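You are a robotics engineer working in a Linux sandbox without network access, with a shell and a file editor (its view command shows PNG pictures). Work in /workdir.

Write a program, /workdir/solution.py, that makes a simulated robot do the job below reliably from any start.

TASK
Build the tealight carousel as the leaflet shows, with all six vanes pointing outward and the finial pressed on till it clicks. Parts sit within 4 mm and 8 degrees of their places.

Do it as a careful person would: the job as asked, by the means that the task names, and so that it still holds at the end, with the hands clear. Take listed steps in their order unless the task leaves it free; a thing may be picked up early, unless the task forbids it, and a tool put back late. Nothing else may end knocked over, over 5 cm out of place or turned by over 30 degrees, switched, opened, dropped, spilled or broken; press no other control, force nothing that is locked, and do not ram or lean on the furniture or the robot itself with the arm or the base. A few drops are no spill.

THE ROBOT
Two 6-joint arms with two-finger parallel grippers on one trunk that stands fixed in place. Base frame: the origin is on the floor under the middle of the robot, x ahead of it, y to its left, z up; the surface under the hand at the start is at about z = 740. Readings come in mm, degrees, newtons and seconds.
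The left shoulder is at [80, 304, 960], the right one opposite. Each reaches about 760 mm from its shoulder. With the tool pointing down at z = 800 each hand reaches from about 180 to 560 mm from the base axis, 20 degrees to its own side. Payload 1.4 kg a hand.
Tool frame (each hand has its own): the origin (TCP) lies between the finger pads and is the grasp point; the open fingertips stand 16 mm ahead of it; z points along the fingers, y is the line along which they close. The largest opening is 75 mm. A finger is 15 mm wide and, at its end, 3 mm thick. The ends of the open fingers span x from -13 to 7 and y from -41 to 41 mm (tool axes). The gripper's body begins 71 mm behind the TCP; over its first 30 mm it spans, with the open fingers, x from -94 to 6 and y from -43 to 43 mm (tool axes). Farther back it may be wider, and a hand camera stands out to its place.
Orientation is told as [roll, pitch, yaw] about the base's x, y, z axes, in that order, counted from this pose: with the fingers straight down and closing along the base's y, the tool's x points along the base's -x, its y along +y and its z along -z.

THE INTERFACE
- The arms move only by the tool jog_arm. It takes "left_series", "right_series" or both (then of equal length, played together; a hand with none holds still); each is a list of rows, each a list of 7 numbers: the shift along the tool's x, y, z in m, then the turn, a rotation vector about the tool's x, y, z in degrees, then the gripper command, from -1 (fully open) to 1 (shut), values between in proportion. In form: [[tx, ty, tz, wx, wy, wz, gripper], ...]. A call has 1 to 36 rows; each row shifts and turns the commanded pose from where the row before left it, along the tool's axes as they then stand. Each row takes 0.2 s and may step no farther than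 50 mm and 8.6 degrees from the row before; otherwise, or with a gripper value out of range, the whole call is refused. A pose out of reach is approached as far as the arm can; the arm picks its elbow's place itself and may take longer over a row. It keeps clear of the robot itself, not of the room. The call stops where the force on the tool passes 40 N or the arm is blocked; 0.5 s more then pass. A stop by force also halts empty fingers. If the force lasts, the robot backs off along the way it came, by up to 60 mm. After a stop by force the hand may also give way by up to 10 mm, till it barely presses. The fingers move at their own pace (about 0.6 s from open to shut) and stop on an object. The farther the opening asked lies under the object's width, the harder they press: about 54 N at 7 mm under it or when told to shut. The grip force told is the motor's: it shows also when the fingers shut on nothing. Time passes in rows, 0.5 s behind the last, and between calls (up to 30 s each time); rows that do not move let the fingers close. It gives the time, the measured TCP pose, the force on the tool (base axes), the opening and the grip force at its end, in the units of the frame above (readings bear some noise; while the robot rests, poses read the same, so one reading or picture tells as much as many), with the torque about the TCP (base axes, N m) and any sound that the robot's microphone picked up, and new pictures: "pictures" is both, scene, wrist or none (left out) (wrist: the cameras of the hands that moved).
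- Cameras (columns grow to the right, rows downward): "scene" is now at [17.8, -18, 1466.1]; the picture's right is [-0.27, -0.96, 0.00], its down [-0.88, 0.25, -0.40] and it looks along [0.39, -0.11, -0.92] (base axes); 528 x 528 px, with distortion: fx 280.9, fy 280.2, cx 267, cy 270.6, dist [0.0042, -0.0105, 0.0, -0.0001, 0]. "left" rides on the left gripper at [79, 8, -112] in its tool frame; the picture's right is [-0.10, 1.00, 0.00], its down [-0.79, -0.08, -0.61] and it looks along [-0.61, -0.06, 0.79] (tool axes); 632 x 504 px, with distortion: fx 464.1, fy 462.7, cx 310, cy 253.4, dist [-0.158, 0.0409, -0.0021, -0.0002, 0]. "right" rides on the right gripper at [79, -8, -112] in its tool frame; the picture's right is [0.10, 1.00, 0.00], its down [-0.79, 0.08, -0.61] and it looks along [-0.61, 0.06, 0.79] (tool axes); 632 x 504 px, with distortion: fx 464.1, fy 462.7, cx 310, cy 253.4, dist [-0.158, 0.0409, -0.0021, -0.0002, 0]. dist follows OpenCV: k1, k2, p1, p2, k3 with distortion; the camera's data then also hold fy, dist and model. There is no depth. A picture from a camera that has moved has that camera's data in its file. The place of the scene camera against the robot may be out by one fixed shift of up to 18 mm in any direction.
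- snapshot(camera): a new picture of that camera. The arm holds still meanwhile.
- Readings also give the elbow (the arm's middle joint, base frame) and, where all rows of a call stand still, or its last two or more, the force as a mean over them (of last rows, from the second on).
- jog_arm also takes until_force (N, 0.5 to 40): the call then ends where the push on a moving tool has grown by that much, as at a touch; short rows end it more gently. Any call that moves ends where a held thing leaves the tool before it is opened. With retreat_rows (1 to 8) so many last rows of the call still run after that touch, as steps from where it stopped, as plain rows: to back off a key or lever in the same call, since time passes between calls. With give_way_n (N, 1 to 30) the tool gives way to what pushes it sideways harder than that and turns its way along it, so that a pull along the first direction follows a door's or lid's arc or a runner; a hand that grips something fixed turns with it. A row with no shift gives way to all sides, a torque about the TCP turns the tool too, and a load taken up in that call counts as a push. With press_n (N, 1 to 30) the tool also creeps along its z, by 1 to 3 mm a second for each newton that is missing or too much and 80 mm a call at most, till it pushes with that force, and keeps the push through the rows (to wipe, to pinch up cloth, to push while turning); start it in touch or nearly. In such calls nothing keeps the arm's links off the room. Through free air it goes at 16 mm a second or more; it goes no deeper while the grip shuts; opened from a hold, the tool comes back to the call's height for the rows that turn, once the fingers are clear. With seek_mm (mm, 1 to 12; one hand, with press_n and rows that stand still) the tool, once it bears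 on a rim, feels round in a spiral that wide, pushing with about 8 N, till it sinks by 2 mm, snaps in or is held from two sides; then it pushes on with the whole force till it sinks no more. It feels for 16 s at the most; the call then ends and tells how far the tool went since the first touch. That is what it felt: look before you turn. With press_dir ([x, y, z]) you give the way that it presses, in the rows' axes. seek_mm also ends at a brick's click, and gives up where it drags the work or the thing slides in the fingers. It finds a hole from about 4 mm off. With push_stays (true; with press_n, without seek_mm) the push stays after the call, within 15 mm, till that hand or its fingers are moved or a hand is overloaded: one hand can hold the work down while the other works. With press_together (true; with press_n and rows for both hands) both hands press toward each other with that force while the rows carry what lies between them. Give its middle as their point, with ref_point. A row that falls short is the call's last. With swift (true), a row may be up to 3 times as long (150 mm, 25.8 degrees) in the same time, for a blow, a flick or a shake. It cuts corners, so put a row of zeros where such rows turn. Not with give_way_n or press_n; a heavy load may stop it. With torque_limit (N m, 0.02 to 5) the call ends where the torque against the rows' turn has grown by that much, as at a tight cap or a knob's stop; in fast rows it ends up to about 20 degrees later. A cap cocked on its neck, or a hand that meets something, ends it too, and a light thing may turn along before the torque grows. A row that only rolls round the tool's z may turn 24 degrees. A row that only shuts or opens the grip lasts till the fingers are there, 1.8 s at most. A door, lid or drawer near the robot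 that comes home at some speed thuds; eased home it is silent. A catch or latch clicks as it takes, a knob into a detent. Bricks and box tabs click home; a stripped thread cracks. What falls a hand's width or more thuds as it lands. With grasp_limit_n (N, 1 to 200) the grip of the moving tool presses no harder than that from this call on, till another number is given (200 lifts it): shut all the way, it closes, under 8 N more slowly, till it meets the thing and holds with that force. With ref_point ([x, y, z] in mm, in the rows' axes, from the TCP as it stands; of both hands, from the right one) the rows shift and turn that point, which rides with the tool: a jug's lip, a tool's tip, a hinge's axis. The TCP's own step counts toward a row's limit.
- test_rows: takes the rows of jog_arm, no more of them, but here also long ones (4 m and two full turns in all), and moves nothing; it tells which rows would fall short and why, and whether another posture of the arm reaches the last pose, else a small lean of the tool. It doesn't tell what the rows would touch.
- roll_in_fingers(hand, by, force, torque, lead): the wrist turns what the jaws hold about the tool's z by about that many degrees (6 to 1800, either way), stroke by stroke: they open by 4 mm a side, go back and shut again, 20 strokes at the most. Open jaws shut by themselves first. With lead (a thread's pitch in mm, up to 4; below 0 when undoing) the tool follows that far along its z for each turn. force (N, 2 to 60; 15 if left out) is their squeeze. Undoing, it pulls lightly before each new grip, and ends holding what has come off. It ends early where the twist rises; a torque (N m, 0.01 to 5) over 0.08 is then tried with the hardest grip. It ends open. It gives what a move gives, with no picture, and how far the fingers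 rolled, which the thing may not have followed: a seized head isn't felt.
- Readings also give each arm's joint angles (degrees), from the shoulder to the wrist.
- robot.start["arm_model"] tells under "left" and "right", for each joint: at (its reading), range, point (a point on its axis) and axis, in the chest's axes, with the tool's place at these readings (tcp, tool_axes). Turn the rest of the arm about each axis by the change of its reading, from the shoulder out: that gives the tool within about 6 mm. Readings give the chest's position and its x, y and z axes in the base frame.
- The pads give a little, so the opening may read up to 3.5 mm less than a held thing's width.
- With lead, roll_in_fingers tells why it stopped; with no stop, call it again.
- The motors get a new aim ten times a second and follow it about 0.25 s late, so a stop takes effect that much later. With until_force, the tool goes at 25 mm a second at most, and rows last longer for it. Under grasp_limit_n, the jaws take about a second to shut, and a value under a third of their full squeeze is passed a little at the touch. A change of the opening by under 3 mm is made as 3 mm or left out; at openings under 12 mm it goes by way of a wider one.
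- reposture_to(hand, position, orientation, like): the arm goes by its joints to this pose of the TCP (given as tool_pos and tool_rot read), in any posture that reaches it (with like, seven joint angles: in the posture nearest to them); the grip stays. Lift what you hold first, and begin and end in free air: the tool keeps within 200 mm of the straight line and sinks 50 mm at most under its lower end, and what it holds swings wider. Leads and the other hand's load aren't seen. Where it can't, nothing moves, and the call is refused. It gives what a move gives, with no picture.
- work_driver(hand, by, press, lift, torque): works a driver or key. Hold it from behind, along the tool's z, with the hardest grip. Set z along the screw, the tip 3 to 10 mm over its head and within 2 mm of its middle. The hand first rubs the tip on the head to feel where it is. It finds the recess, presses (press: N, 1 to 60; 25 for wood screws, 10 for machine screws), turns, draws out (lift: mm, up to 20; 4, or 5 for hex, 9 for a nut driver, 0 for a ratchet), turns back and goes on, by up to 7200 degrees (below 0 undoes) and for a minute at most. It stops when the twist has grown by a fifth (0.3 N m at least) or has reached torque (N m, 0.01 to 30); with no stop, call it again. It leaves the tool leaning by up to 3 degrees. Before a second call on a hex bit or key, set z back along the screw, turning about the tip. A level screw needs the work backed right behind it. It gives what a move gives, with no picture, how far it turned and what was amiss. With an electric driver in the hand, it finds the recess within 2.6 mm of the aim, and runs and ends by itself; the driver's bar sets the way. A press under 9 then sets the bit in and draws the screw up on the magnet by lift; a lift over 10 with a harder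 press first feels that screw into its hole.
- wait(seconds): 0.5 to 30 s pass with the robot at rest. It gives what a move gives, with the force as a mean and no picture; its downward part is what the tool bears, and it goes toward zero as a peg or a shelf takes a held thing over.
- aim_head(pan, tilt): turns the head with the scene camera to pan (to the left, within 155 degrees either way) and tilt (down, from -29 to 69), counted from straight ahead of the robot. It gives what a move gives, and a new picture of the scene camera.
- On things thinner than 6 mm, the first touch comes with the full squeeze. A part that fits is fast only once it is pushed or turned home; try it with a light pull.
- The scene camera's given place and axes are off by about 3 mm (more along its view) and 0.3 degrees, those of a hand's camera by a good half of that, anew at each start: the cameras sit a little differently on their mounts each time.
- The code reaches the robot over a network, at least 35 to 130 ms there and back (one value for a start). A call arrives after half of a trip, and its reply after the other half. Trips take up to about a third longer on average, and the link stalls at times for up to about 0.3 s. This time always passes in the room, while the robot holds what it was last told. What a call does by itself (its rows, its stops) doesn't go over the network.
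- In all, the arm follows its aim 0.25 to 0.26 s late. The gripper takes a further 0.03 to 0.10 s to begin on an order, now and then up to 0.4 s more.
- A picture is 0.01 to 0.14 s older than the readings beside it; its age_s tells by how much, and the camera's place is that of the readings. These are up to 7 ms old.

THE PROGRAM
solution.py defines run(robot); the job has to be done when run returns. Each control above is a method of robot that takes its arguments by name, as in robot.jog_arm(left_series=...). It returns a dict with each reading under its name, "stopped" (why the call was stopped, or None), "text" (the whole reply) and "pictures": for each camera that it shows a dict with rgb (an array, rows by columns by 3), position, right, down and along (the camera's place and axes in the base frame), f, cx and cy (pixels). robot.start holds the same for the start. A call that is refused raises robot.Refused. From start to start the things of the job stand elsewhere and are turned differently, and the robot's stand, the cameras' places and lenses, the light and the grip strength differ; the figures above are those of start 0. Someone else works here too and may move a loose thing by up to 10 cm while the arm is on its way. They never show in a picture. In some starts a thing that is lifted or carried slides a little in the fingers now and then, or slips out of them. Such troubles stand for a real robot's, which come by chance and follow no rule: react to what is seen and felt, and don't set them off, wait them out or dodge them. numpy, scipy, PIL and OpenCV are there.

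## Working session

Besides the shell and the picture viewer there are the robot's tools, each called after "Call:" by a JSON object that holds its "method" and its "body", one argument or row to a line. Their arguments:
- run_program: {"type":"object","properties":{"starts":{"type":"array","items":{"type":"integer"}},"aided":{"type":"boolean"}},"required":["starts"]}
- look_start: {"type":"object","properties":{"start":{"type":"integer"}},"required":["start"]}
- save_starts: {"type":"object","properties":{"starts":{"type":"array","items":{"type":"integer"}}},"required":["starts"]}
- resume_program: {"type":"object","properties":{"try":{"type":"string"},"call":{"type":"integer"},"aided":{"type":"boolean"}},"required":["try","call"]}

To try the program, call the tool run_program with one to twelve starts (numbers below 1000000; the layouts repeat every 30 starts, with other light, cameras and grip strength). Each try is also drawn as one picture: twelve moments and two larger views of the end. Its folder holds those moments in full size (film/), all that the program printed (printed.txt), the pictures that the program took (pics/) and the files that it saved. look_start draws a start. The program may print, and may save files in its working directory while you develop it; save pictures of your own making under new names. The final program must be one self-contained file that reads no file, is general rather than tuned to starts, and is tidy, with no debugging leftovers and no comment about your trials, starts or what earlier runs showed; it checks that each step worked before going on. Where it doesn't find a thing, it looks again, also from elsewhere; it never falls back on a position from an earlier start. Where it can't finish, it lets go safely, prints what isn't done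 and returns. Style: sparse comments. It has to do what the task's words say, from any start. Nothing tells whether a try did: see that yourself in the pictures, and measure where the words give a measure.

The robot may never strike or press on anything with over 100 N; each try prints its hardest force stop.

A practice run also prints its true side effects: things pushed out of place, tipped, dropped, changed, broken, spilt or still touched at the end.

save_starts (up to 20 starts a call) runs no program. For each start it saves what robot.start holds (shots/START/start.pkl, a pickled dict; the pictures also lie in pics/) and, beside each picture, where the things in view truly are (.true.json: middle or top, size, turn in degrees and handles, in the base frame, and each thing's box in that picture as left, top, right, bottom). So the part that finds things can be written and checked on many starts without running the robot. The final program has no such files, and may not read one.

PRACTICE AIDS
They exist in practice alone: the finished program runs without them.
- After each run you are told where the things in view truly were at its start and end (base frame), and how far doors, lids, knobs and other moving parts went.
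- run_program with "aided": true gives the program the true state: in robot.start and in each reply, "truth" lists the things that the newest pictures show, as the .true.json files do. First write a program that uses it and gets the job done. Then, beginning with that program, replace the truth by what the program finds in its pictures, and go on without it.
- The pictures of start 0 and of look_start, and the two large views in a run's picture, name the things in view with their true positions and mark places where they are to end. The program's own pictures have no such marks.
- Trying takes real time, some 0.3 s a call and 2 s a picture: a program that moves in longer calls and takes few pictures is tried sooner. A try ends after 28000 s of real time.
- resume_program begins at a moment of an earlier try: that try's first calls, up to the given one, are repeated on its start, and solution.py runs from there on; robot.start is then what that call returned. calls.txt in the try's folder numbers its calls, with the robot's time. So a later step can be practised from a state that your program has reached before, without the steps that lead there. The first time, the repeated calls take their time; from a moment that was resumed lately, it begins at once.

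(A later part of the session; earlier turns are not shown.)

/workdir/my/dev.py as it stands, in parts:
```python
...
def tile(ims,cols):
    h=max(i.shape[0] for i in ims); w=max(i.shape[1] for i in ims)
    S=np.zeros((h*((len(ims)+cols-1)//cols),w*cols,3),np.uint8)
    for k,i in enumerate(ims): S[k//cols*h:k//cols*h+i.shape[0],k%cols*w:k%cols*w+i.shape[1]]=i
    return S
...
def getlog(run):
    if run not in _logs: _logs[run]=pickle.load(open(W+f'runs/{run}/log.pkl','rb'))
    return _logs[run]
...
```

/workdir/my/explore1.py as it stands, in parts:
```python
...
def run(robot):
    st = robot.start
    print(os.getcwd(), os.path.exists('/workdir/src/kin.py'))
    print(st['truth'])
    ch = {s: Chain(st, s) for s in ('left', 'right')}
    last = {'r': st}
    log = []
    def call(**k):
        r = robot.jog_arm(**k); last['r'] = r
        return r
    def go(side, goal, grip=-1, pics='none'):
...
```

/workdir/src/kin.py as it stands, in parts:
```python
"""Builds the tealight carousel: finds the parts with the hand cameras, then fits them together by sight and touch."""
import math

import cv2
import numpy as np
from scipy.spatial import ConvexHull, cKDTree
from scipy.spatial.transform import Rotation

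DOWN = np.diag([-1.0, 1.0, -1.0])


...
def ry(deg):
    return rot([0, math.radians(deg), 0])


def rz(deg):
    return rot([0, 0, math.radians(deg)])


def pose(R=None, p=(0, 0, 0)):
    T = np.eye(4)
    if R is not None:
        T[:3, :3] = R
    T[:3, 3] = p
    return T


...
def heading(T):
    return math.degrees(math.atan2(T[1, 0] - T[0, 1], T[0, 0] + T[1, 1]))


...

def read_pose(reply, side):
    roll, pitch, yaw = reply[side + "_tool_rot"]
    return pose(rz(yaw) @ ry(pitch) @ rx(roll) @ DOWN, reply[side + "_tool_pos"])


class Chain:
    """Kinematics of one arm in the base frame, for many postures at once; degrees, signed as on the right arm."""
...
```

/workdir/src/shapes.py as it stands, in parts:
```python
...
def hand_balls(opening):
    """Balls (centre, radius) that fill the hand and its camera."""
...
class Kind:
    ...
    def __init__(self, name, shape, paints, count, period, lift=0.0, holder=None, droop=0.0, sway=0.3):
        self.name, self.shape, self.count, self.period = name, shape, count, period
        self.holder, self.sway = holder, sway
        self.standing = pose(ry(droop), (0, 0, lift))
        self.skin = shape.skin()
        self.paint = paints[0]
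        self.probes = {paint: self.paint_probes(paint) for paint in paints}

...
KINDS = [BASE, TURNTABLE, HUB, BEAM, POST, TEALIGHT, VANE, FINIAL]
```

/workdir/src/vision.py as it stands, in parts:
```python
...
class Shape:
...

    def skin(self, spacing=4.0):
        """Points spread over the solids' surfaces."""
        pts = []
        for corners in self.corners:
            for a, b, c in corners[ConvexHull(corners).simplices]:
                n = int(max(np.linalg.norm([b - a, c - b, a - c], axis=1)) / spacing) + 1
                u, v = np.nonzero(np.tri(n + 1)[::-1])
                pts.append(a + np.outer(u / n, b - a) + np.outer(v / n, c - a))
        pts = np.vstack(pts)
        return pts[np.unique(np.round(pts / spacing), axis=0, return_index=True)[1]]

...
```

```bash
cd /workdir && cat src/bench.py; cat my/test_find.py my/dev.py my/build.sh my/exp5.py
```

```text
class Part:
    """A part on the bench, in a hand or in its seat: its pose is kept against whatever carries it."""

    def __init__(self, kind, T):
        self.kind, self.shape = kind, kind.shape
        self.holder = kind.holder
        self.attach(None, T, (1.5, 1.5, 0.4, kind.sway, kind.sway, 1.5))

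    def attach(self, parent, local, play, seat=None):
        self.parent, self.local, self.play = parent, local, play
        self.rest = local if seat is None else seat

    @property
    def pose(self):
        return self.local if self.parent is None else self.parent.pose @ self.local

    @property
    def seated(self):
        return isinstance(self.parent, Part)

    def moved(self, local):
        """Takes a measured pose; the pose that is expected next follows it only where the part is free to move."""
        self.local = local
        if isinstance(self.parent, Arm):
            self.rest = local
        elif not self.seated or self.kind in (TURNTABLE, HUB):
            place = self.rest[:3, 3] if self.seated else (local[0, 3], local[1, 3], self.rest[2, 3])
            self.rest = pose(rz(heading(local @ inv(self.rest))) @ self.rest[:3, :3], place)


class Bench:
    """What is known of the parts and the hands, kept up to date from the hand cameras."""

    def __init__(self, arms):
        self.arms = arms
        self.parts, self.fixtures = [], []
        self.height = 745.0

    def all(self, kind):
        return [part for part in self.parts if part.kind is kind]

    def model(self, pictures, unsure):
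        fit = Fit()
        for arm in self.arms:
            fit.add(arm, arm.pose, spread=arm.doubt() if arm in pictures else None)
            fit.block(arm, hand_shape(arm.opening, arm.side), 1.0 if arm in pictures else 6.0)
        for arm, picture in pictures.items():
            fit.view(picture, arm, arm.mount)
        for part in sorted(self.parts, key=self.depth):
            fit.add(part, part.pose, part.shape, unsure.get(part, part.play), part.parent, None if part in unsure else part.rest)
            if part.holder:
                fit.block(part, part.holder, 0.3)
        for number, (T, shape) in enumerate(self.fixtures):
            fit.add(number, T)
            fit.block(number, shape)
        return fit

    def depth(self, part):
        return 1 + self.depth(part.parent) if part.seated else 0

    def look(self, arms, unsure=None, pictures=None):
        """Locates hands and parts in fresh pictures; unsure maps parts to how far off they may be."""
        unsure = unsure or {}
        pictures = pictures or {arm: arm.picture() for arm in arms}
        fit = self.model(pictures, unsure)
        steady = [part for part in self.parts if part not in unsure]
        for view in fit.views:
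            if view[1].doubt()[3] > 0.3:
                fit.search([part for part in steady if part.parent is not view[1]], [view])
        for part in unsure:
            fit.solve((3, 2.5), steady).search([part])
            steady.append(part)
        fit.solve()
        self.absorb(fit)
        return fit

    def absorb(self, fit):
        for number, (_, arm, _) in enumerate(fit.views):
            hits, count = np.sum([(0, 0)] + [s for (k, part), s in fit.scores.items() if k == number and part.parent is not arm], axis=0)
            if hits > max(50, 0.5 * count):
                arm.error, arm.seen_at = inv(arm.read) @ fit.poses[arm], arm.q
        for part in self.parts:
            if self.found(fit, part):
                part.moved(fit.poses[part] if part.parent is None else inv(fit.poses[part.parent]) @ fit.poses[part])

    @staticmethod
    def found(fit, part, least=0.55):
        share, count = fit.match(part)
        return share > least and count > 12

    def discover(self, arm, picture, kinds=KINDS):
        """Adds the missing parts that a picture shows."""
        for kind in kinds:
            if kind is not BASE and not self.all(BASE):
                return
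            for T in self.propose(arm, picture, kind) if len(self.all(kind)) < kind.count else []:
                if len(self.all(kind)) < kind.count and self.vacant(kind, T):
                    self.confirm(arm, picture, Part(kind, T))

    def vacant(self, kind, T):
        pts = apply(T, kind.skin[::1 + len(kind.skin) // 150])
        return all(np.mean(part.shape.distances(apply(inv(part.pose), pts)).min(0) < 3) < 0.15 for part in self.parts)

    def open_pixels(self, arm, picture, but=None):
        """Where the picture shows neither a hand nor a known part."""
        back = inv(arm.pose @ arm.mount)
        bodies = [(other.pose, hand_shape(other.opening, other.side)) for other in self.arms] + self.fixtures
        bodies += [(part.pose, shape) for part in self.parts for shape in (part.shape, part.holder) if shape and part is not but]
        covered = np.max([picture.silhouette(back @ T, shape) for T, shape in bodies], axis=0)
        covered[int(0.83 * picture.height):] = 1
        return cv2.dilate(covered, np.ones((5, 5), np.uint8)) == 0

    def propose(self, arm, picture, kind):
        """Poses on the bench at which a part's paints would explain the picture, best first."""
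        camera, shares, clear = arm.pose @ arm.mount, picture.paint_shares(), self.open_pixels(arm, picture)
        random = np.random.default_rng(0)
        standing = shift(z=self.height) @ kind.standing
        probes = {paint: [apply(standing, pts) for pts in pair] for paint, pair in kind.probes.items()}

        def score(places):
            turn = np.exp(1j * places[:, 2:])
            total, seen = 0, 0
            for paint, pair in probes.items():
                for pts, sign in zip(pair, (1, -1)):
                    flat = (pts[:, 0] + 1j * pts[:, 1]) * turn + places[:, :1] + 1j * places[:, 1:2]
                    uv, ok = picture.project(apply(inv(camera), np.stack([flat.real, flat.imag, pts[:, 2] + 0 * flat.real], -1)))
                    u, v = np.int32(uv.round() * ok[..., None]).transpose(2, 0, 1)
                    ok &= clear[v, u]
                    total = total + sign * ((shares[paint][v, u] * ok).sum(1) + (sign < 0) * 2) / (ok.sum(1) + 3)
                    seen = seen + ok.mean(1)
            return total / len(probes) * np.clip(seen / len(probes) / 1.4, 0, 1)

        paint = kind.paint
        by_mat = cv2.blur(shares[MAT], (61, 61)) > 0.15
        v, u = np.nonzero((shares[paint] > 0.6) & clear & by_mat)
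        if len(u) < 25:
            return []
        pick = random.integers(len(u), size=3000)
        rays = picture.rays(np.c_[u[pick], v[pick]]) @ camera[:3, :3].T
        anchors = probes[paint][0][random.integers(len(probes[paint][0]), size=len(pick))]
        hits = camera[:3, 3] + rays * ((anchors[:, 2] - camera[2, 3]) / np.minimum(rays[:, 2], -0.05))[:, None]
        turns = random.uniform(0, math.radians(kind.period), len(pick))
        flat = hits[:, 0] + 1j * hits[:, 1] - (anchors[:, 0] + 1j * anchors[:, 1]) * np.exp(1j * turns)
        places = np.c_[flat.real, flat.imag, turns]
        size = np.linalg.norm(probes[paint][0][:, :2], axis=1).max()
        for step in (8, 5, 3, 2, 1, 0):
            scores = score(places)
            order, best = np.argsort(-scores), []
            while len(order) and len(best) < (kind.count + 2) * (4 if step > 4 else 1):
                best.append(order[0])
                order = order[np.linalg.norm(places[order, :2] - places[order[0], :2], axis=1) > (12 if step > 4 else 25)]
            leaders, scores = places[best], scores[best]
            jitter = random.normal(size=(1200, 3)) * step * np.array([1, 1, (kind.period > 0) * 1.5 / size])
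            places = np.vstack([leaders, leaders[random.integers(len(leaders), size=1200)] + jitter])
        return [pose(rz(math.degrees(turn)), (x, y, 0)) @ standing for (x, y, turn), s in zip(leaders, scores) if s > 0.3]

    def confirm(self, arm, picture, part):
        """Keeps a proposed part if its edges and paints are there."""
        first = part.kind is BASE and arm.seen_at is None
        self.parts.append(part)
        fit = self.model({arm: picture}, {part: (8, 8, 8 if first else 0.5, part.kind.sway, part.kind.sway, 7)})
        fit.tie(part, arm, inv(arm.pose) @ part.pose, (9, 9, 9, 9, 9, 9))
        fit.solve((2.5, 2), self.parts[:-1]).search([part])
        fit.ties.pop()
        fit.solve((5, 4, 3, 2.5, 2, 1.5))
        share, count = fit.match(part)
        back = inv(fit.camera(fit.views[0])) @ fit.poses[part]
        paint = part.kind.paint
        pixels = (picture.silhouette(back, part.shape, paint) > 0)
        shown = pixels & self.open_pixels(arm, picture, part)
        painted = picture.paint_shares()[paint][shown].sum() / max(shown.sum(), 1)
        good = share > 0.68 and count > 20 and painted > 0.45 and shown.sum() > 0.55 * pixels.sum()
        self.note(part, share, count, painted, shown.sum() / max(pixels.sum(), 1), good)
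        if not good:
            self.parts.pop()
            return
        if first:
            self.height = part.rest[2, 3] = fit.poses[part][2, 3]
        self.absorb(fit)

    def note(self, *args):
        pass
exec(open('/workdir/my/colours.py').read().split("if __name__")[0])
class R: pass
names=dict(base=BASE,tl=TEALIGHT,tt=TURNTABLE,post=POST,beam=BEAM,hub=HUB,vane=VANE,fin=FINIAL)
verbose=len(sys.argv)>1
for s in [int(a) for a in sys.argv[1:]] or (30,31,34,35,39,42,43,49,50,52,54,58):
    r=R(); r.start=pickle.load(open(W+f'shots/{s%30}/start.pkl','rb')); t0=time.time()
    arms={k:Arm(r,k) for k in ('left','right')}; b=Bench(list(arms.values())); L=getlog(f'007_start{s}'); tr=truth(s)
    notes=[]
    def note(p,*a):
        e=min((np.linalg.norm(T[:2,3]-p.pose[:2,3]) for n,T in tr if names[n] is p.kind))
        if verbose or (e<25)!=bool(a[-1]): notes.append(f'   {p.kind.name} err {e:.0f} '+' '.join(f'{x:.2f}' for x in a))
    b.note=note
    for k in (1,0,2,3,4):
        side,read,mount,o,d=L[k]; a=arms[side]; a.read,a.mount,a.opening=read,mount,o; a.q=a.chain.ik(read); pic=Picture(d)
        b.look([a],pictures={a:pic}); b.discover(a,pic)
    G=tr[0][1]@inv(b.all(BASE)[0].pose) if b.all(BASE) else np.eye(4)
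    if abs(heading(G))>90: G=tr[0][1]@spin(180)@inv(b.all(BASE)[0].pose)
    errs=[min((np.linalg.norm(T[:3,3]-(G@p.pose)[:3,3]) for n,T in tr if names[n] is p.kind)) for p in b.parts]
    print(s,f'{time.time()-t0:.0f}s h={b.height:.1f}','missing',[k.name for k in KINDS if len(b.all(k))<k.count],'max err',np.max(errs+[0]).round(1)); print('\n'.join(notes))
import sys,pickle,json,glob,os,time
W='/workdir/'
for f in ['kin','vision','shapes','arm','bench','paths','job']:
    if os.path.exists(W+f'src/{f}.py'): exec(open(W+f'src/{f}.py').read())
np.set_printoptions(precision=2,suppress=True,linewidth=200)
def loadpic(path):
    d=json.load(open(path[:-4]+'.json')); d['rgb']=cv2.imread(path)[:,:,::-1].copy(); return Picture(d)
def overlay(fit,view,scale=2,crop=None,flip=False,gain=1.0,names=None):
    pic=view[0]
    im=np.clip(pic.rgb[:,:,::-1].astype(float)*gain,0,255).astype(np.uint8)
    if crop is None: crop=(0,0,pic.width,pic.height)
    x0,y0,x1,y1=[int(c) for c in crop]; x0=max(x0,0); y0=max(y0,0)
    im=cv2.resize(im[y0:y1,x0:x1],None,fx=scale,fy=scale,interpolation=cv2.INTER_CUBIC)
    for n in (fit.shapes if names is None else names):
        p=fit.samples(view,n)
        if not len(p): continue
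        uv,nr,_=fit.imaged(view,n,p); off,w=pic.find_edges(uv,nr,p[:,6:],1.5)
        for (u,v),o,ww in zip(uv,off,w):
            col=(0,255,0) if abs(o)<0.8 and ww>0.25 else (255,0,255)
            cv2.circle(im,(int(((u-x0+0.5)*scale-0.5)*16),int(((v-y0+0.5)*scale-0.5)*16)),12 if scale>1.5 else 6,col,-1,cv2.LINE_AA,4)
    return im[::-1,::-1].copy() if flip else im
def tile(ims,cols):
    h=max(i.shape[0] for i in ims); w=max(i.shape[1] for i in ims)
    S=np.zeros((h*((len(ims)+cols-1)//cols),w*cols,3),np.uint8)
    for k,i in enumerate(ims): S[k//cols*h:k//cols*h+i.shape[0],k%cols*w:k%cols*w+i.shape[1]]=i
    return S
def crop(path,box,scale,gain=1,flip=True):
    im=cv2.imread(path)[box[1]:box[3],box[0]:box[2]]
    im=np.clip(255*(im/255.)**(1/gain),0,255).astype(np.uint8)
    im=cv2.resize(im,None,fx=scale,fy=scale,interpolation=cv2.INTER_CUBIC)
    return im[::-1,::-1].copy() if flip else im
def fit_dims(make,dims,fits,name_pred,keys=None,rounds=4,reach=2.5,verbose=True):
    """joint fit of shape dimensions; fits: list of Fit; bodies whose name passes name_pred use make(dims)"""
    dims=dict(dims); keys=keys or list(dims)
    for rnd in range(rounds):
        base=make(dims); vars_=[make({**dims,k:dims[k]+0.02}) for k in keys]
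        HH=np.eye(len(keys))*0.05; gg=np.zeros(len(keys))
        for f in fits:
            for n in f.shapes:
                if name_pred(n): f.shapes[n]=base
            f.solve((reach,reach))
            idx=f.indexed(); m=6*len(idx); H=np.zeros((m+len(keys),)*2); g=np.zeros(m+len(keys))
            for v in f.views:
                for n in f.shapes:
                    mk=f.samples(v,n); pts,tans=mk[:,:3],mk[:,3:6]
                    if len(pts)<4: continue
                    uv,nr,_=f.imaged(v,n,mk); off,w=v[0].find_edges(uv,nr,mk[:,6:],reach)
                    miss,J=f.edge_rows(v,n,mk,uv+off[:,None]*nr,nr,idx)
                    D=np.zeros((len(pts),len(keys)))
                    if name_pred(n):
                        eye=apply(inv(f.poses[n]),f.camera(v)[:3,3])
                        from scipy.spatial import cKDTree
                        for j,s in enumerate(vars_):
                            E_=s.edges(eye); P,T_=E_[:,:3],E_[:,3:6]
                            _,i=cKDTree(np.c_[P,3*T_]).query(np.c_[pts,3*tans])
                            dd=P[i]-pts; tu=tans/np.linalg.norm(tans,axis=1)[:,None]; dd-=tu*(dd*tu).sum(1)[:,None]
                            dd[np.linalg.norm(dd,axis=1)>0.05]=0
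                            D[:,j]=((f.imaged(v,n,np.c_[pts+dd,tans])[0]-uv)*nr).sum(1)/0.02
                    J=np.c_[J,D]; w=w/(1+(miss/(0.35*reach))**2)**2
                    H+=J.T@(J*w[:,None]); g+=J.T@(miss*w)
            for t in f.ties:
                miss,J=f.tie_rows(t,idx); H[:m,:m]+=J.T@J; g[:m]+=J.T@miss
            A=np.linalg.inv(H[:m,:m]); B=H[m:,:m]
            HH+=H[m:,m:]-B@A@B.T; gg+=g[m:]-B@A@g[:m]
        d=np.linalg.solve(HH,gg); sd=np.sqrt(np.diag(np.linalg.inv(HH)))
        for k,x in zip(keys,d): dims[k]+=float(np.clip(x,-1,1))
    if verbose: print(' '.join(f'{k}={dims[k]:.2f}({s:.2f})' for k,s in zip(keys,sd)))
    return dims
_logs={}
def getlog(run):
    if run not in _logs: _logs[run]=pickle.load(open(W+f'runs/{run}/log.pkl','rb'))
    return _logs[run]
def logged(run,k):
    L=getlog(run); e=L[k]; r=e[-1]; side=e[1]
    pic=Picture(r['pictures'][side]); T=read_pose(r,side); return pic,T,inv(T)@pic.read,r[side+'_opening']
def rectify(pic,cam,T,xs,zs,res=8):
    """view of the vertical plane through the axis of T, facing the camera"""
    eye=apply(inv(T),cam[:3,3]); u=unit([-eye[1],eye[0],0])
    X,Z=np.meshgrid(np.arange(xs[0],xs[1],1/res),np.arange(zs[1],zs[0],-1/res))
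    P=X[...,None]*u+Z[...,None]*np.array([0,0,1.]); uv,_=pic.project(apply(inv(cam)@T,P))
    im=cv2.remap(pic.rgb[:,:,::-1].copy(),uv[...,0].astype(np.float32),uv[...,1].astype(np.float32),cv2.INTER_CUBIC)
    for z in range(int(np.ceil(zs[0]/10))*10,int(zs[1]),10):
        y=int((zs[1]-z)*res); cv2.line(im,(0,y),(14,y),(255,255,0),1); cv2.putText(im,str(z),(14,y+4),0,0.4,(255,255,0),1)
    for x in range(int(np.ceil(xs[0]/5))*5,int(xs[1]),5):
        c=int((x-xs[0])*res); cv2.line(im,(c,0),(c,10 if x else 25),(255,255,0),1)
    return im
#!/bin/bash
# usage: build.sh file...   -> solution.py
cd /workdir; out=""; for f in "$@"; do cat $f; echo; echo; done > solution.py; python3 -c "import ast;ast.parse(open('/workdir/solution.py').read())"
import pickle
def run(robot):
    np.set_printoptions(precision=2, suppress=True, linewidth=200)
    out=open('out.txt','w')
    arms={s:Arm(robot,s) for s in ('left','right')}
    log=[]
    for s,yaws in (('right',(-35,0,35)),('left',(-45,-10))):
        a=arms[s]; print(s,a.calibrated,file=out)
        for y in yaws:
            G=pose(rz(y)@DOWN,np.r_[(a.chain.foot+rz(y)@[235,0,0])[:2],1010])
            q=a.joints_for(G); a.follow([q]); print(s,y,a.chain.margin(q),a.q-q,a.read[:3,3]-G[:3,3],a.reply['stopped'],'reach' in a.reply['text'],file=out)
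            r=robot.snapshot(camera=s); log.append((s,a.read,a.mount,a.opening,r['pictures'][s]))
    print(r['text'],list(r.keys()),file=out)
    pickle.dump(log,open('log.pkl','wb'))
```

View /workdir/start0/pics/000_scene.png

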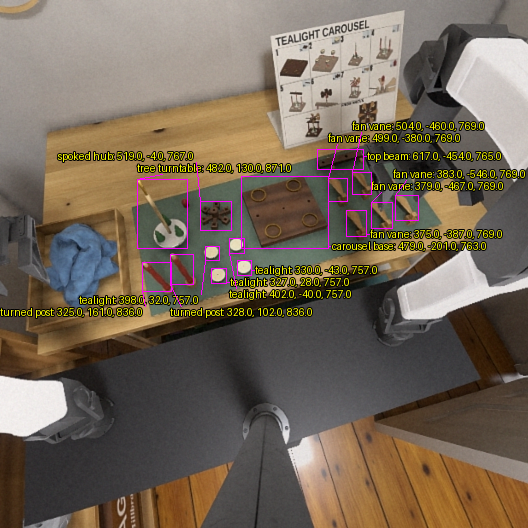

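```bash
cd /workdir && cat my/colours.py | head -40; ls runs/007_start30 runs/007_start30/pics; python3 - <<'E'
exec(open('/workdir/my/dev.py').read())
L=getlog('007_start30')
ims=[np.asarray(e[4]['rgb'])[::-1,::-1,::-1] for e in L]
cv2.imwrite('my/a.png',tile(ims,3))
E
time python3 my/test_find.py 2>&1 | tail -60
```

```text
exec(open('/workdir/my/dev.py').read())
S=dict(base=base_shape(),tl=tealight_shape(),tt=turntable_shape(),post=post_shape(),beam=beam_shape(),hub=hub_shape(),vane=vane_shape(),fin=finial_shape())
def truth(s):
    for f in glob.glob(W+f'shots/{s%30}/pics/*.true.json'):
        for t in json.load(open(f))['things']:
            if t['name']=='carousel base': M=pose(rz(t['yaw']+90),t['centre'][:2]+[749])
    L=[('base',M)]+[('tl',M@shift(x,y)) for x in (-140,-68) for y in (165,237)]+[('post',M@shift(-135,y,3)) for y in (310,370)]
    L+=[('tt',M@shift(20,330,3)),('hub',M@shift(50,195)@spin(40)),('fin',M@shift(120,270)),('beam',M@shift(125,-260,10))]
    return L+[('vane',M@pose(ry(2.6),(x,y,18))) for x in (-150,-25) for y in (-180,-260,-340)]
if __name__=='__main__':
  import time
  data={k:[] for k in range(7)}; errs=[]
  for s in (30,31,34,35,39,42,43,49,50,52,54,58):
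    L=truth(s); row=[]
    for side,read,mount,o,d in getlog(f'007_start{s}'):
        pic=Picture(d); f=Fit(); t0=time.time()
        for k,(n,T) in enumerate(L): f.add(k,T,S[n])
        f.add('h',read,None,(5,5,5,3,3,3)); f.block('h',hand_shape(o,side),1.5); f.view(pic,'h',mount)
        f.search().solve()
        e=twist(inv(read)@f.poses['h'])*[1,1,1,57.3,57.3,57.3]; errs.append(e)
        hits=sum(a for a,b in f.scores.values()); tot=sum(b for a,b in f.scores.values())
        row.append(f'{hits/tot:.2f} {np.linalg.norm(e[:3]):.0f}mm {np.linalg.norm(e[3:]):.1f}d')
        cam=f.camera(f.views[0]); px={k:[] for k in range(7)}
        lg=np.log(pic.soft+8); g=lg[...,1]
        green=(g-lg[...,0]>0.08)&(g-lg[...,2]>-0.02); mat=np.median(lg[green],0)
        lab=np.full(g.shape,255,np.uint8); items=[]
        for n,T in L:
            for c,p in zip(S[n].corners,S[n].paints):
                P=apply(inv(cam)@T,c); uv,ok=pic.project(P)
                if ok.all(): items.append((np.linalg.norm(P.mean(0))+(100 if n=='base' and p==WALNUT else 0),uv,254 if p is None else p))
        for _,uv,p in sorted(items,key=lambda t:-t[0]): cv2.fillConvexPoly(lab,cv2.convexHull(np.round(uv).astype(np.int32)),p)
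        for c in hand_shape(o,side).corners[:5]:
            uv,_=pic.project(apply(inv(mount),c)); cv2.fillConvexPoly(lab,cv2.convexHull(np.round(uv).astype(np.int32)),254)
        lab[(lab==255)&green]=0
        for k in range(7):
            m=cv2.erode((lab==k).astype(np.uint8),np.ones((3,3)))>0
            v=lg[m]-mat
            if len(v): data[k].append(v[np.random.default_rng(0).integers(len(v),size=min(300,len(v)))])
    print(s,' | '.join(row),f'{time.time()-t0:.2f}s',np.exp(mat).round())
  im=np.zeros((700,1400,3),np.uint8); cols=[(0,160,0),(255,255,255),(0,0,255),(40,70,140),(120,190,240),(0,255,255),(255,128,0)]
runs/007_start30:
calls.txt
film
film.png
log.pkl
out.txt
pics
printed.txt
solution.py

runs/007_start30/pics:
000_left.json
000_left.png
000_right.json
000_right.png
000_scene.json
000_scene.png
002_right.json
002_right.png
005_right.json
005_right.png
007_right.json
007_right.png
010_left.json
010_left.png
012_left.json
012_left.png
30 7s h=747.7 missing ['hub', 'beam', 'vane', 'finial'] max err 1.3
   base err 11 0.42 520.00 0.72 0.83 0.00
   base err 7 0.36 525.00 0.75 0.81 0.00
   hub err 23 0.38 216.00 0.58 0.64 0.00
31 14s h=746.4 missing ['beam', 'vane'] max err 4.3
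   base err 3 0.33 540.00 0.70 0.86 0.00
   beam err 22 0.78 88.00 0.80 0.39 0.00
   tealight err 20 0.72 40.00 0.89 0.53 0.00
   post err 18 0.97 66.00 0.81 0.50 0.00
   post err 5 0.54 127.00 0.00 0.00 0.00
34 8s h=746.5 missing [] max err 1.6
   tealight err 9 0.92 38.00 0.91 0.48 0.00
   tealight err 12 0.66 80.00 0.99 1.00 0.00
35 10s h=746.8 missing ['beam', 'vane'] max err 0.7
   base err 17 0.49 529.00 0.69 0.89 0.00
39 12s h=746.0 missing ['beam', 'post', 'vane'] max err 249.8
   base err 19 0.30 400.00 0.68 0.78 0.00
   turntable err 30 0.88 108.00 0.81 0.63 1.00
   hub err 29 0.92 335.00 0.75 1.00 1.00
   tealight err 27 0.92 59.00 0.89 1.00 1.00
   post err 32 0.84 164.00 0.80 0.94 1.00
   post err 8 0.86 84.00 0.00 0.00 0.00
   finial err 220 0.76 25.00 0.75 0.93 1.00
42 16s h=747.2 missing ['beam', 'vane'] max err 4.0
   beam err 2 0.98 104.00 0.83 0.43 0.00
   beam err 9 0.93 116.00 0.81 0.44 0.00
   tealight err 11 0.67 73.00 0.98 1.00 0.00
43 7s h=747.3 missing ['beam', 'post'] max err 249.8
   post err 9 0.34 152.00 0.00 0.07 0.00
   finial err 231 0.96 24.00 0.86 0.92 1.00
   post err 14 0.95 57.00 0.93 0.18 0.00
49 9s h=747.7 missing ['beam', 'tealight', 'vane'] max err 0.6
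   base err 17 0.43 359.00 0.75 0.79 0.00
   base err 23 0.51 344.00 0.73 0.85 0.00
   base err 13 0.47 474.00 0.74 0.89 0.00
   tealight err 8 0.68 78.00 0.99 1.00 0.00
   tealight err 7 0.60 89.00 0.99 1.00 0.00
   vane err 11 0.72 36.00 0.79 0.39 0.00
   tealight err 9 0.52 85.00 0.99 1.00 0.00
50 10s h=746.7 missing ['beam'] max err 2.4
   finial err 12 1.00 14.00 0.81 1.00 0.00
   beam err 1 0.98 123.00 0.82 0.48 0.00
   post err 18 0.66 56.00 0.85 0.22 0.00
52 15s h=747.0 missing ['beam', 'vane'] max err 1.8
   beam err 23 0.60 106.00 0.84 0.49 0.00
54 15s h=746.9 missing ['beam', 'post', 'vane'] max err 8.5
   hub err 32 0.92 337.00 0.79 1.00 1.00
   tealight err 26 0.77 73.00 0.93 1.00 1.00
   finial err 40 1.00 33.00 0.73 1.00 1.00
   vane err 25 0.79 110.00 0.77 1.00 1.00
   turntable err 38 0.87 136.00 0.74 0.81 1.00
   tealight err 30 0.91 66.00 0.94 1.00 1.00
   post err 26 0.82 160.00 0.86 0.83 1.00
   post err 11 0.37 81.00 0.00 0.00 0.00
58 15s h=746.9 missing ['beam', 'vane'] max err 0.9
   beam err 8 0.84 111.00 0.80 0.41 0.00
real	2m19.691s
user	3m41.636s
sys	0m1.230s
```

View /workdir/my/a.png

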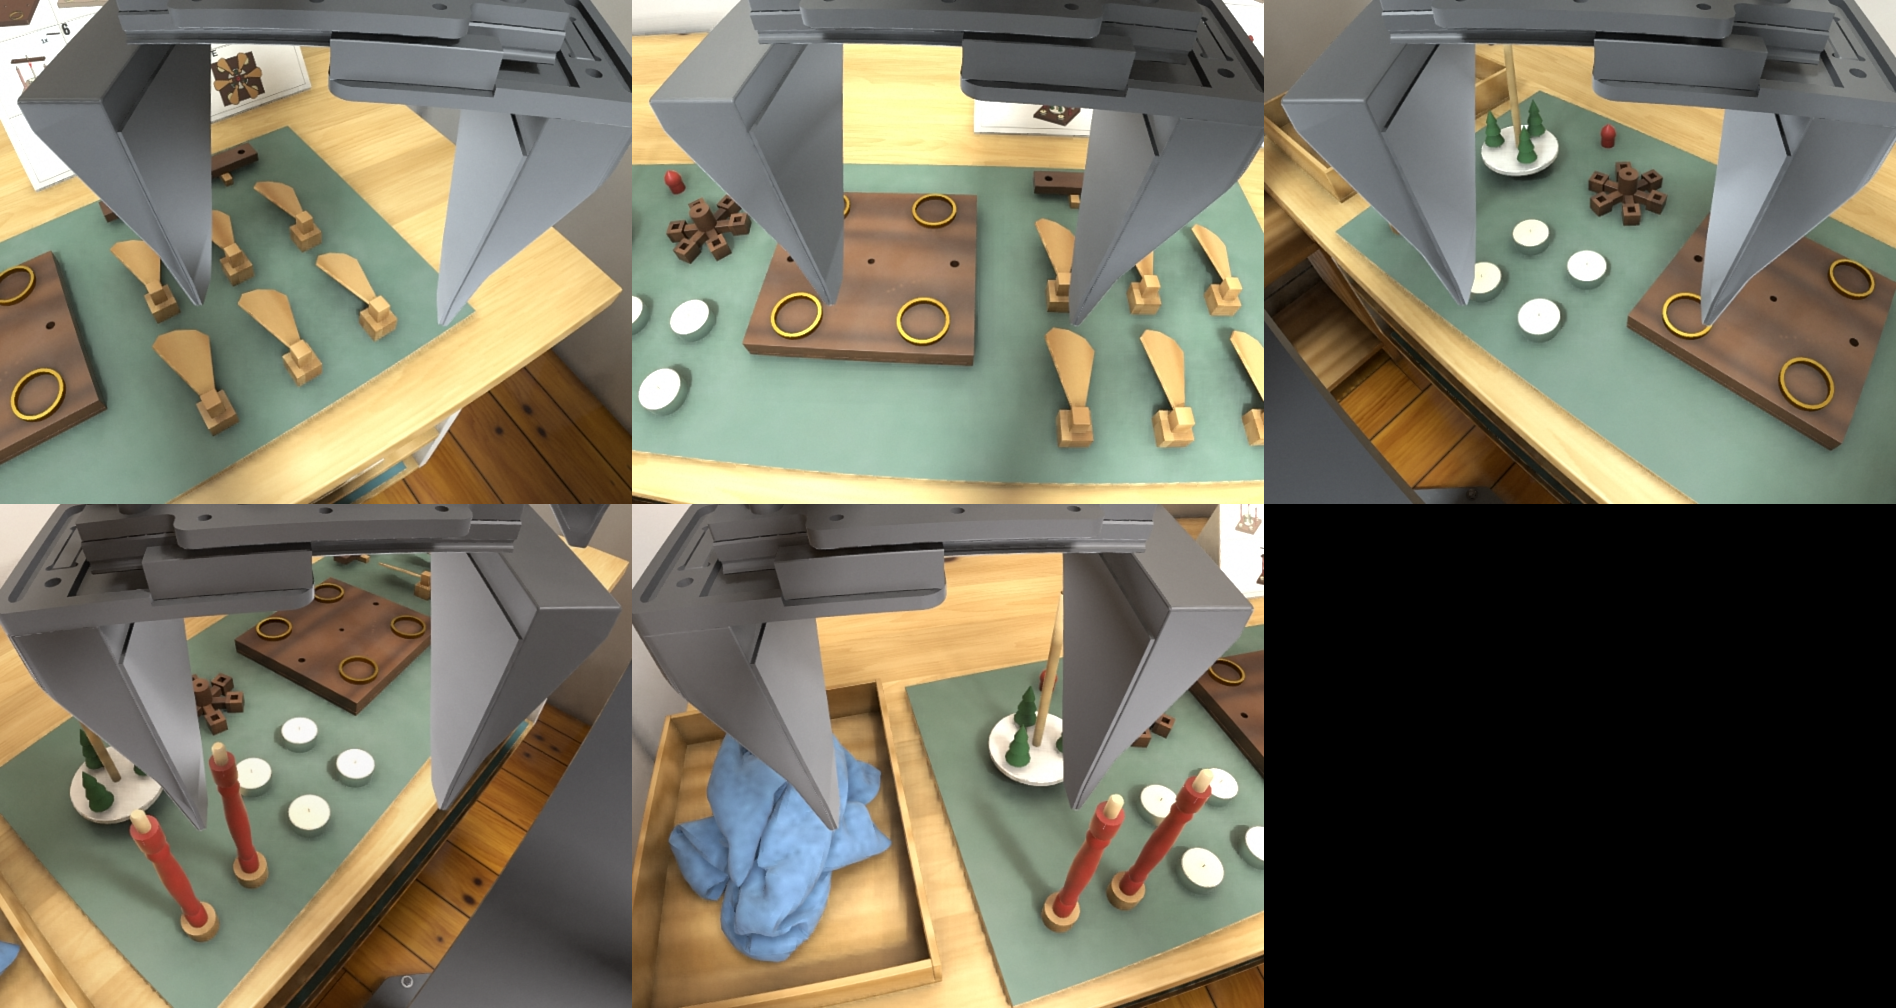

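```bash
cd /workdir && python3 - <<'E'
import re
p='src/kin.py'; s=open(p).read()
s=s.replace('''import math

import cv2
import numpy as np
from scipy.spatial import ConvexHull, cKDTree
''','''import math
from functools import cached_property

import cv2
import numpy as np
from scipy.sparse.csgraph import dijkstra
from scipy.spatial import ConvexHull, cKDTree
from scipy.spatial.distance import cdist
''')
s=s.replace('''def read_pose(''','''def pointing(yaw, lean, p=(0, 0, 0)):
    """A tool pose with the fingers leaning forward from straight down, towards the given heading."""
    return pose(rz(yaw) @ ry(-lean) @ DOWN, p)


def read_pose(''')
open(p,'w').write(s)
p='src/vision.py'; s=open(p).read()
s=s.replace('''    def skin(self, spacing=4.0):
        """Points spread over the solids' surfaces."""
        pts = []
''','''    @cached_property
    def skin(self):
        """Points spread over the solids' surfaces."""
        pts, spacing = [], 4.0
''')
open(p,'w').write(s)
p='src/shapes.py'; s=open(p).read()
s=s.replace("self.skin = shape.skin()","self.skin = shape.skin")
open(p,'w').write(s)
E
python3 - <<'E'
exec(open('/workdir/my/dev.py').read())
class R: pass
r=R(); r.start=pickle.load(open(W+'shots/0/start.pkl','rb'))
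c=Chain(r.start,'right'); print(c.low,c.high,c.links,c.foot,c.wrist)
print([(k.name,len(k.skin)) for k in KINDS], len(hand_balls(40)))
print(json.load(open(W+'shots/0/pics/000_scene.true.json'))if os.path.exists(W+'shots/0/pics/000_scene.true.json') else glob.glob(W+'shots/0/pics/*'))
E
head -20 runs/007_start30/calls.txt | cut -c1-200
```

```text
[-100.  -88.    2.  -88.    2. -118.] [100. 118. 175.  88. 178. 118.] [ 19.96 +40.9j    0.01+263.98j -60.01+244.96j  -0.04 +73.96j] [  60.1 -300.1  919.1] [ -43.94   -0.   -166.36]
[('base', 6170), ('turntable', 1919), ('hub', 1158), ('beam', 902), ('post', 628), ('tealight', 331), ('vane', 463), ('finial', 145)] 121
{'time_s': 0.0, 'things': [{'name': 'carousel base', 'centre': [479.0, -201.0, 763.0], 'size': [200.0, 190.0, 28.0], 'yaw': -87.0, 'tilt': 0, 'foot_top_z': [749.0, 777.0], 'box': [241, 176, 328, 248]}, {'name': 'tree turntable', 'centre': [482.0, 130.0, 871.0], 'size': [92.0, 92.0, 238.0], 'yaw': -87.0, 'tilt': 0, 'foot_top_z': [752.0, 990.0], 'box': [137, 179, 187, 248]}, {'name': 'tealight', 'centre': [330.0, -43.0, 757.0], 'size': [38.0, 38.0, 16.0], 'yaw': -87.0, 'tilt': 0, 'foot_top_z': [749.0, 765.0], 'box': [237, 260, 251, 275]}, {'name': 'tealight', 'centre': [327.0, 28.0, 757.0], 'size': [38.0, 38.0, 16.0], 'yaw': -87.0, 'tilt': 0, 'foot_top_z': [749.0, 765.0], 'box': [211, 268, 226, 283]}, {'name': 'tealight', 'centre': [402.0, -40.0, 757.0], 'size': [38.0, 38.0, 16.0], 'yaw': -87.0, 'tilt': 0, 'foot_top_z': [749.0, 765.0], 'box': [229, 238, 244, 253]}, {'name': 'tealight', 'centre': [398.0, 32.0, 757.0], 'size': [38.0, 38.0, 16.0], 'yaw': -87.0, 'tilt': 0, 'foot_top_z': [749.0, 765.0], 'box': [205, 246, 219, 260]}, {'name': 'turned post', 'centre': [328.0, 102.0, 836.0], 'size': [16.0, 16.0, 168.0], 'yaw':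 -87.0, 'tilt': 0, 'foot_top_z': [752.0, 920.0], 'box': [170, 254, 193, 284]}, {'name': 'turned post', 'centre': [325.0, 161.0, 836.0], 'size': [16.0, 16.0, 168.0], 'yaw': -87.0, 'tilt': 0, 'foot_top_z': [752.0, 920.0], 'box': [142, 262, 171, 291]}, {'name': 'top beam', 'centre': [617.0, -454.0, 765.0], 'size': [192.0, 26.0, 12.0], 'yaw': -87.0, 'tilt': 0, 'foot_top_z': [759.0, 771.0], 'box': [317, 149, 363, 169]}, {'name': 'spoked hub', 'centre': [519.0, -4.0, 767.0], 'size': [90.0, 87.0, 36.0], 'yaw': -77.0, 'tilt': 0, 'foot_top_z': [749.0, 785.0], 'box': [200, 201, 231, 230]}, {'name': 'fan vane', 'centre': [375.0, -387.0, 769.0], 'size': [86.0, 47.0, 39.0], 'yaw': 3.0, 'tilt': 3, 'foot_top_z': [747.0, 791.0], 'box': [346, 210, 366, 236]}, {'name': 'fan vane', 'centre': [379.0, -467.0, 769.0], 'size': [86.0, 47.0, 39.0], 'yaw': 3.0, 'tilt': 3, 'foot_top_z': [747.0, 791.0], 'box': [371, 202, 392, 228]}, {'name': 'fan vane', 'centre': [383.0, -546.0, 769.0], 'size': [86.0, 47.0, 39.0], 'yaw': 3.0, 'tilt': 3, 'foot_top_z': [747.0, 791.0], 'box': [395, 195, 418, 220]}, {'name': 'fan vane', 'centre': [499.0, -380.0, 769.0], 'size': [86.0, 47.0, 39.0], 'yaw': 3.0, 'tilt': 3, 'foot_top_z': [747.0, 791.0], 'box': [328, 178, 347, 201]}, {'name': 'fan vane', 'centre': [504.0, -460.0, 769.0], 'size': [86.0, 47.0, 39.0], 'yaw': 3.0, 'tilt': 3, 'foot_top_z': [747.0, 791.0], 'box': [352, 172, 371, 194]}, {'name': 'fan vane', 'centre': [508.0, -540.0, 769.0], 'size': [86.0, 47.0, 39.0], 'yaw': 3.0, 'tilt': 3, 'foot_top_z': [747.0, 791.0]}]}
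1 2.9 s jog_arm
2 3.0 s snapshot
3 6.1 s jog_arm
4 6.2 s snapshot
5 9.3 s jog_arm
6 9.4 s snapshot
7 13.5 s jog_arm
8 13.6 s snapshot
9 16.7 s jog_arm
10 16.8 s snapshot
```

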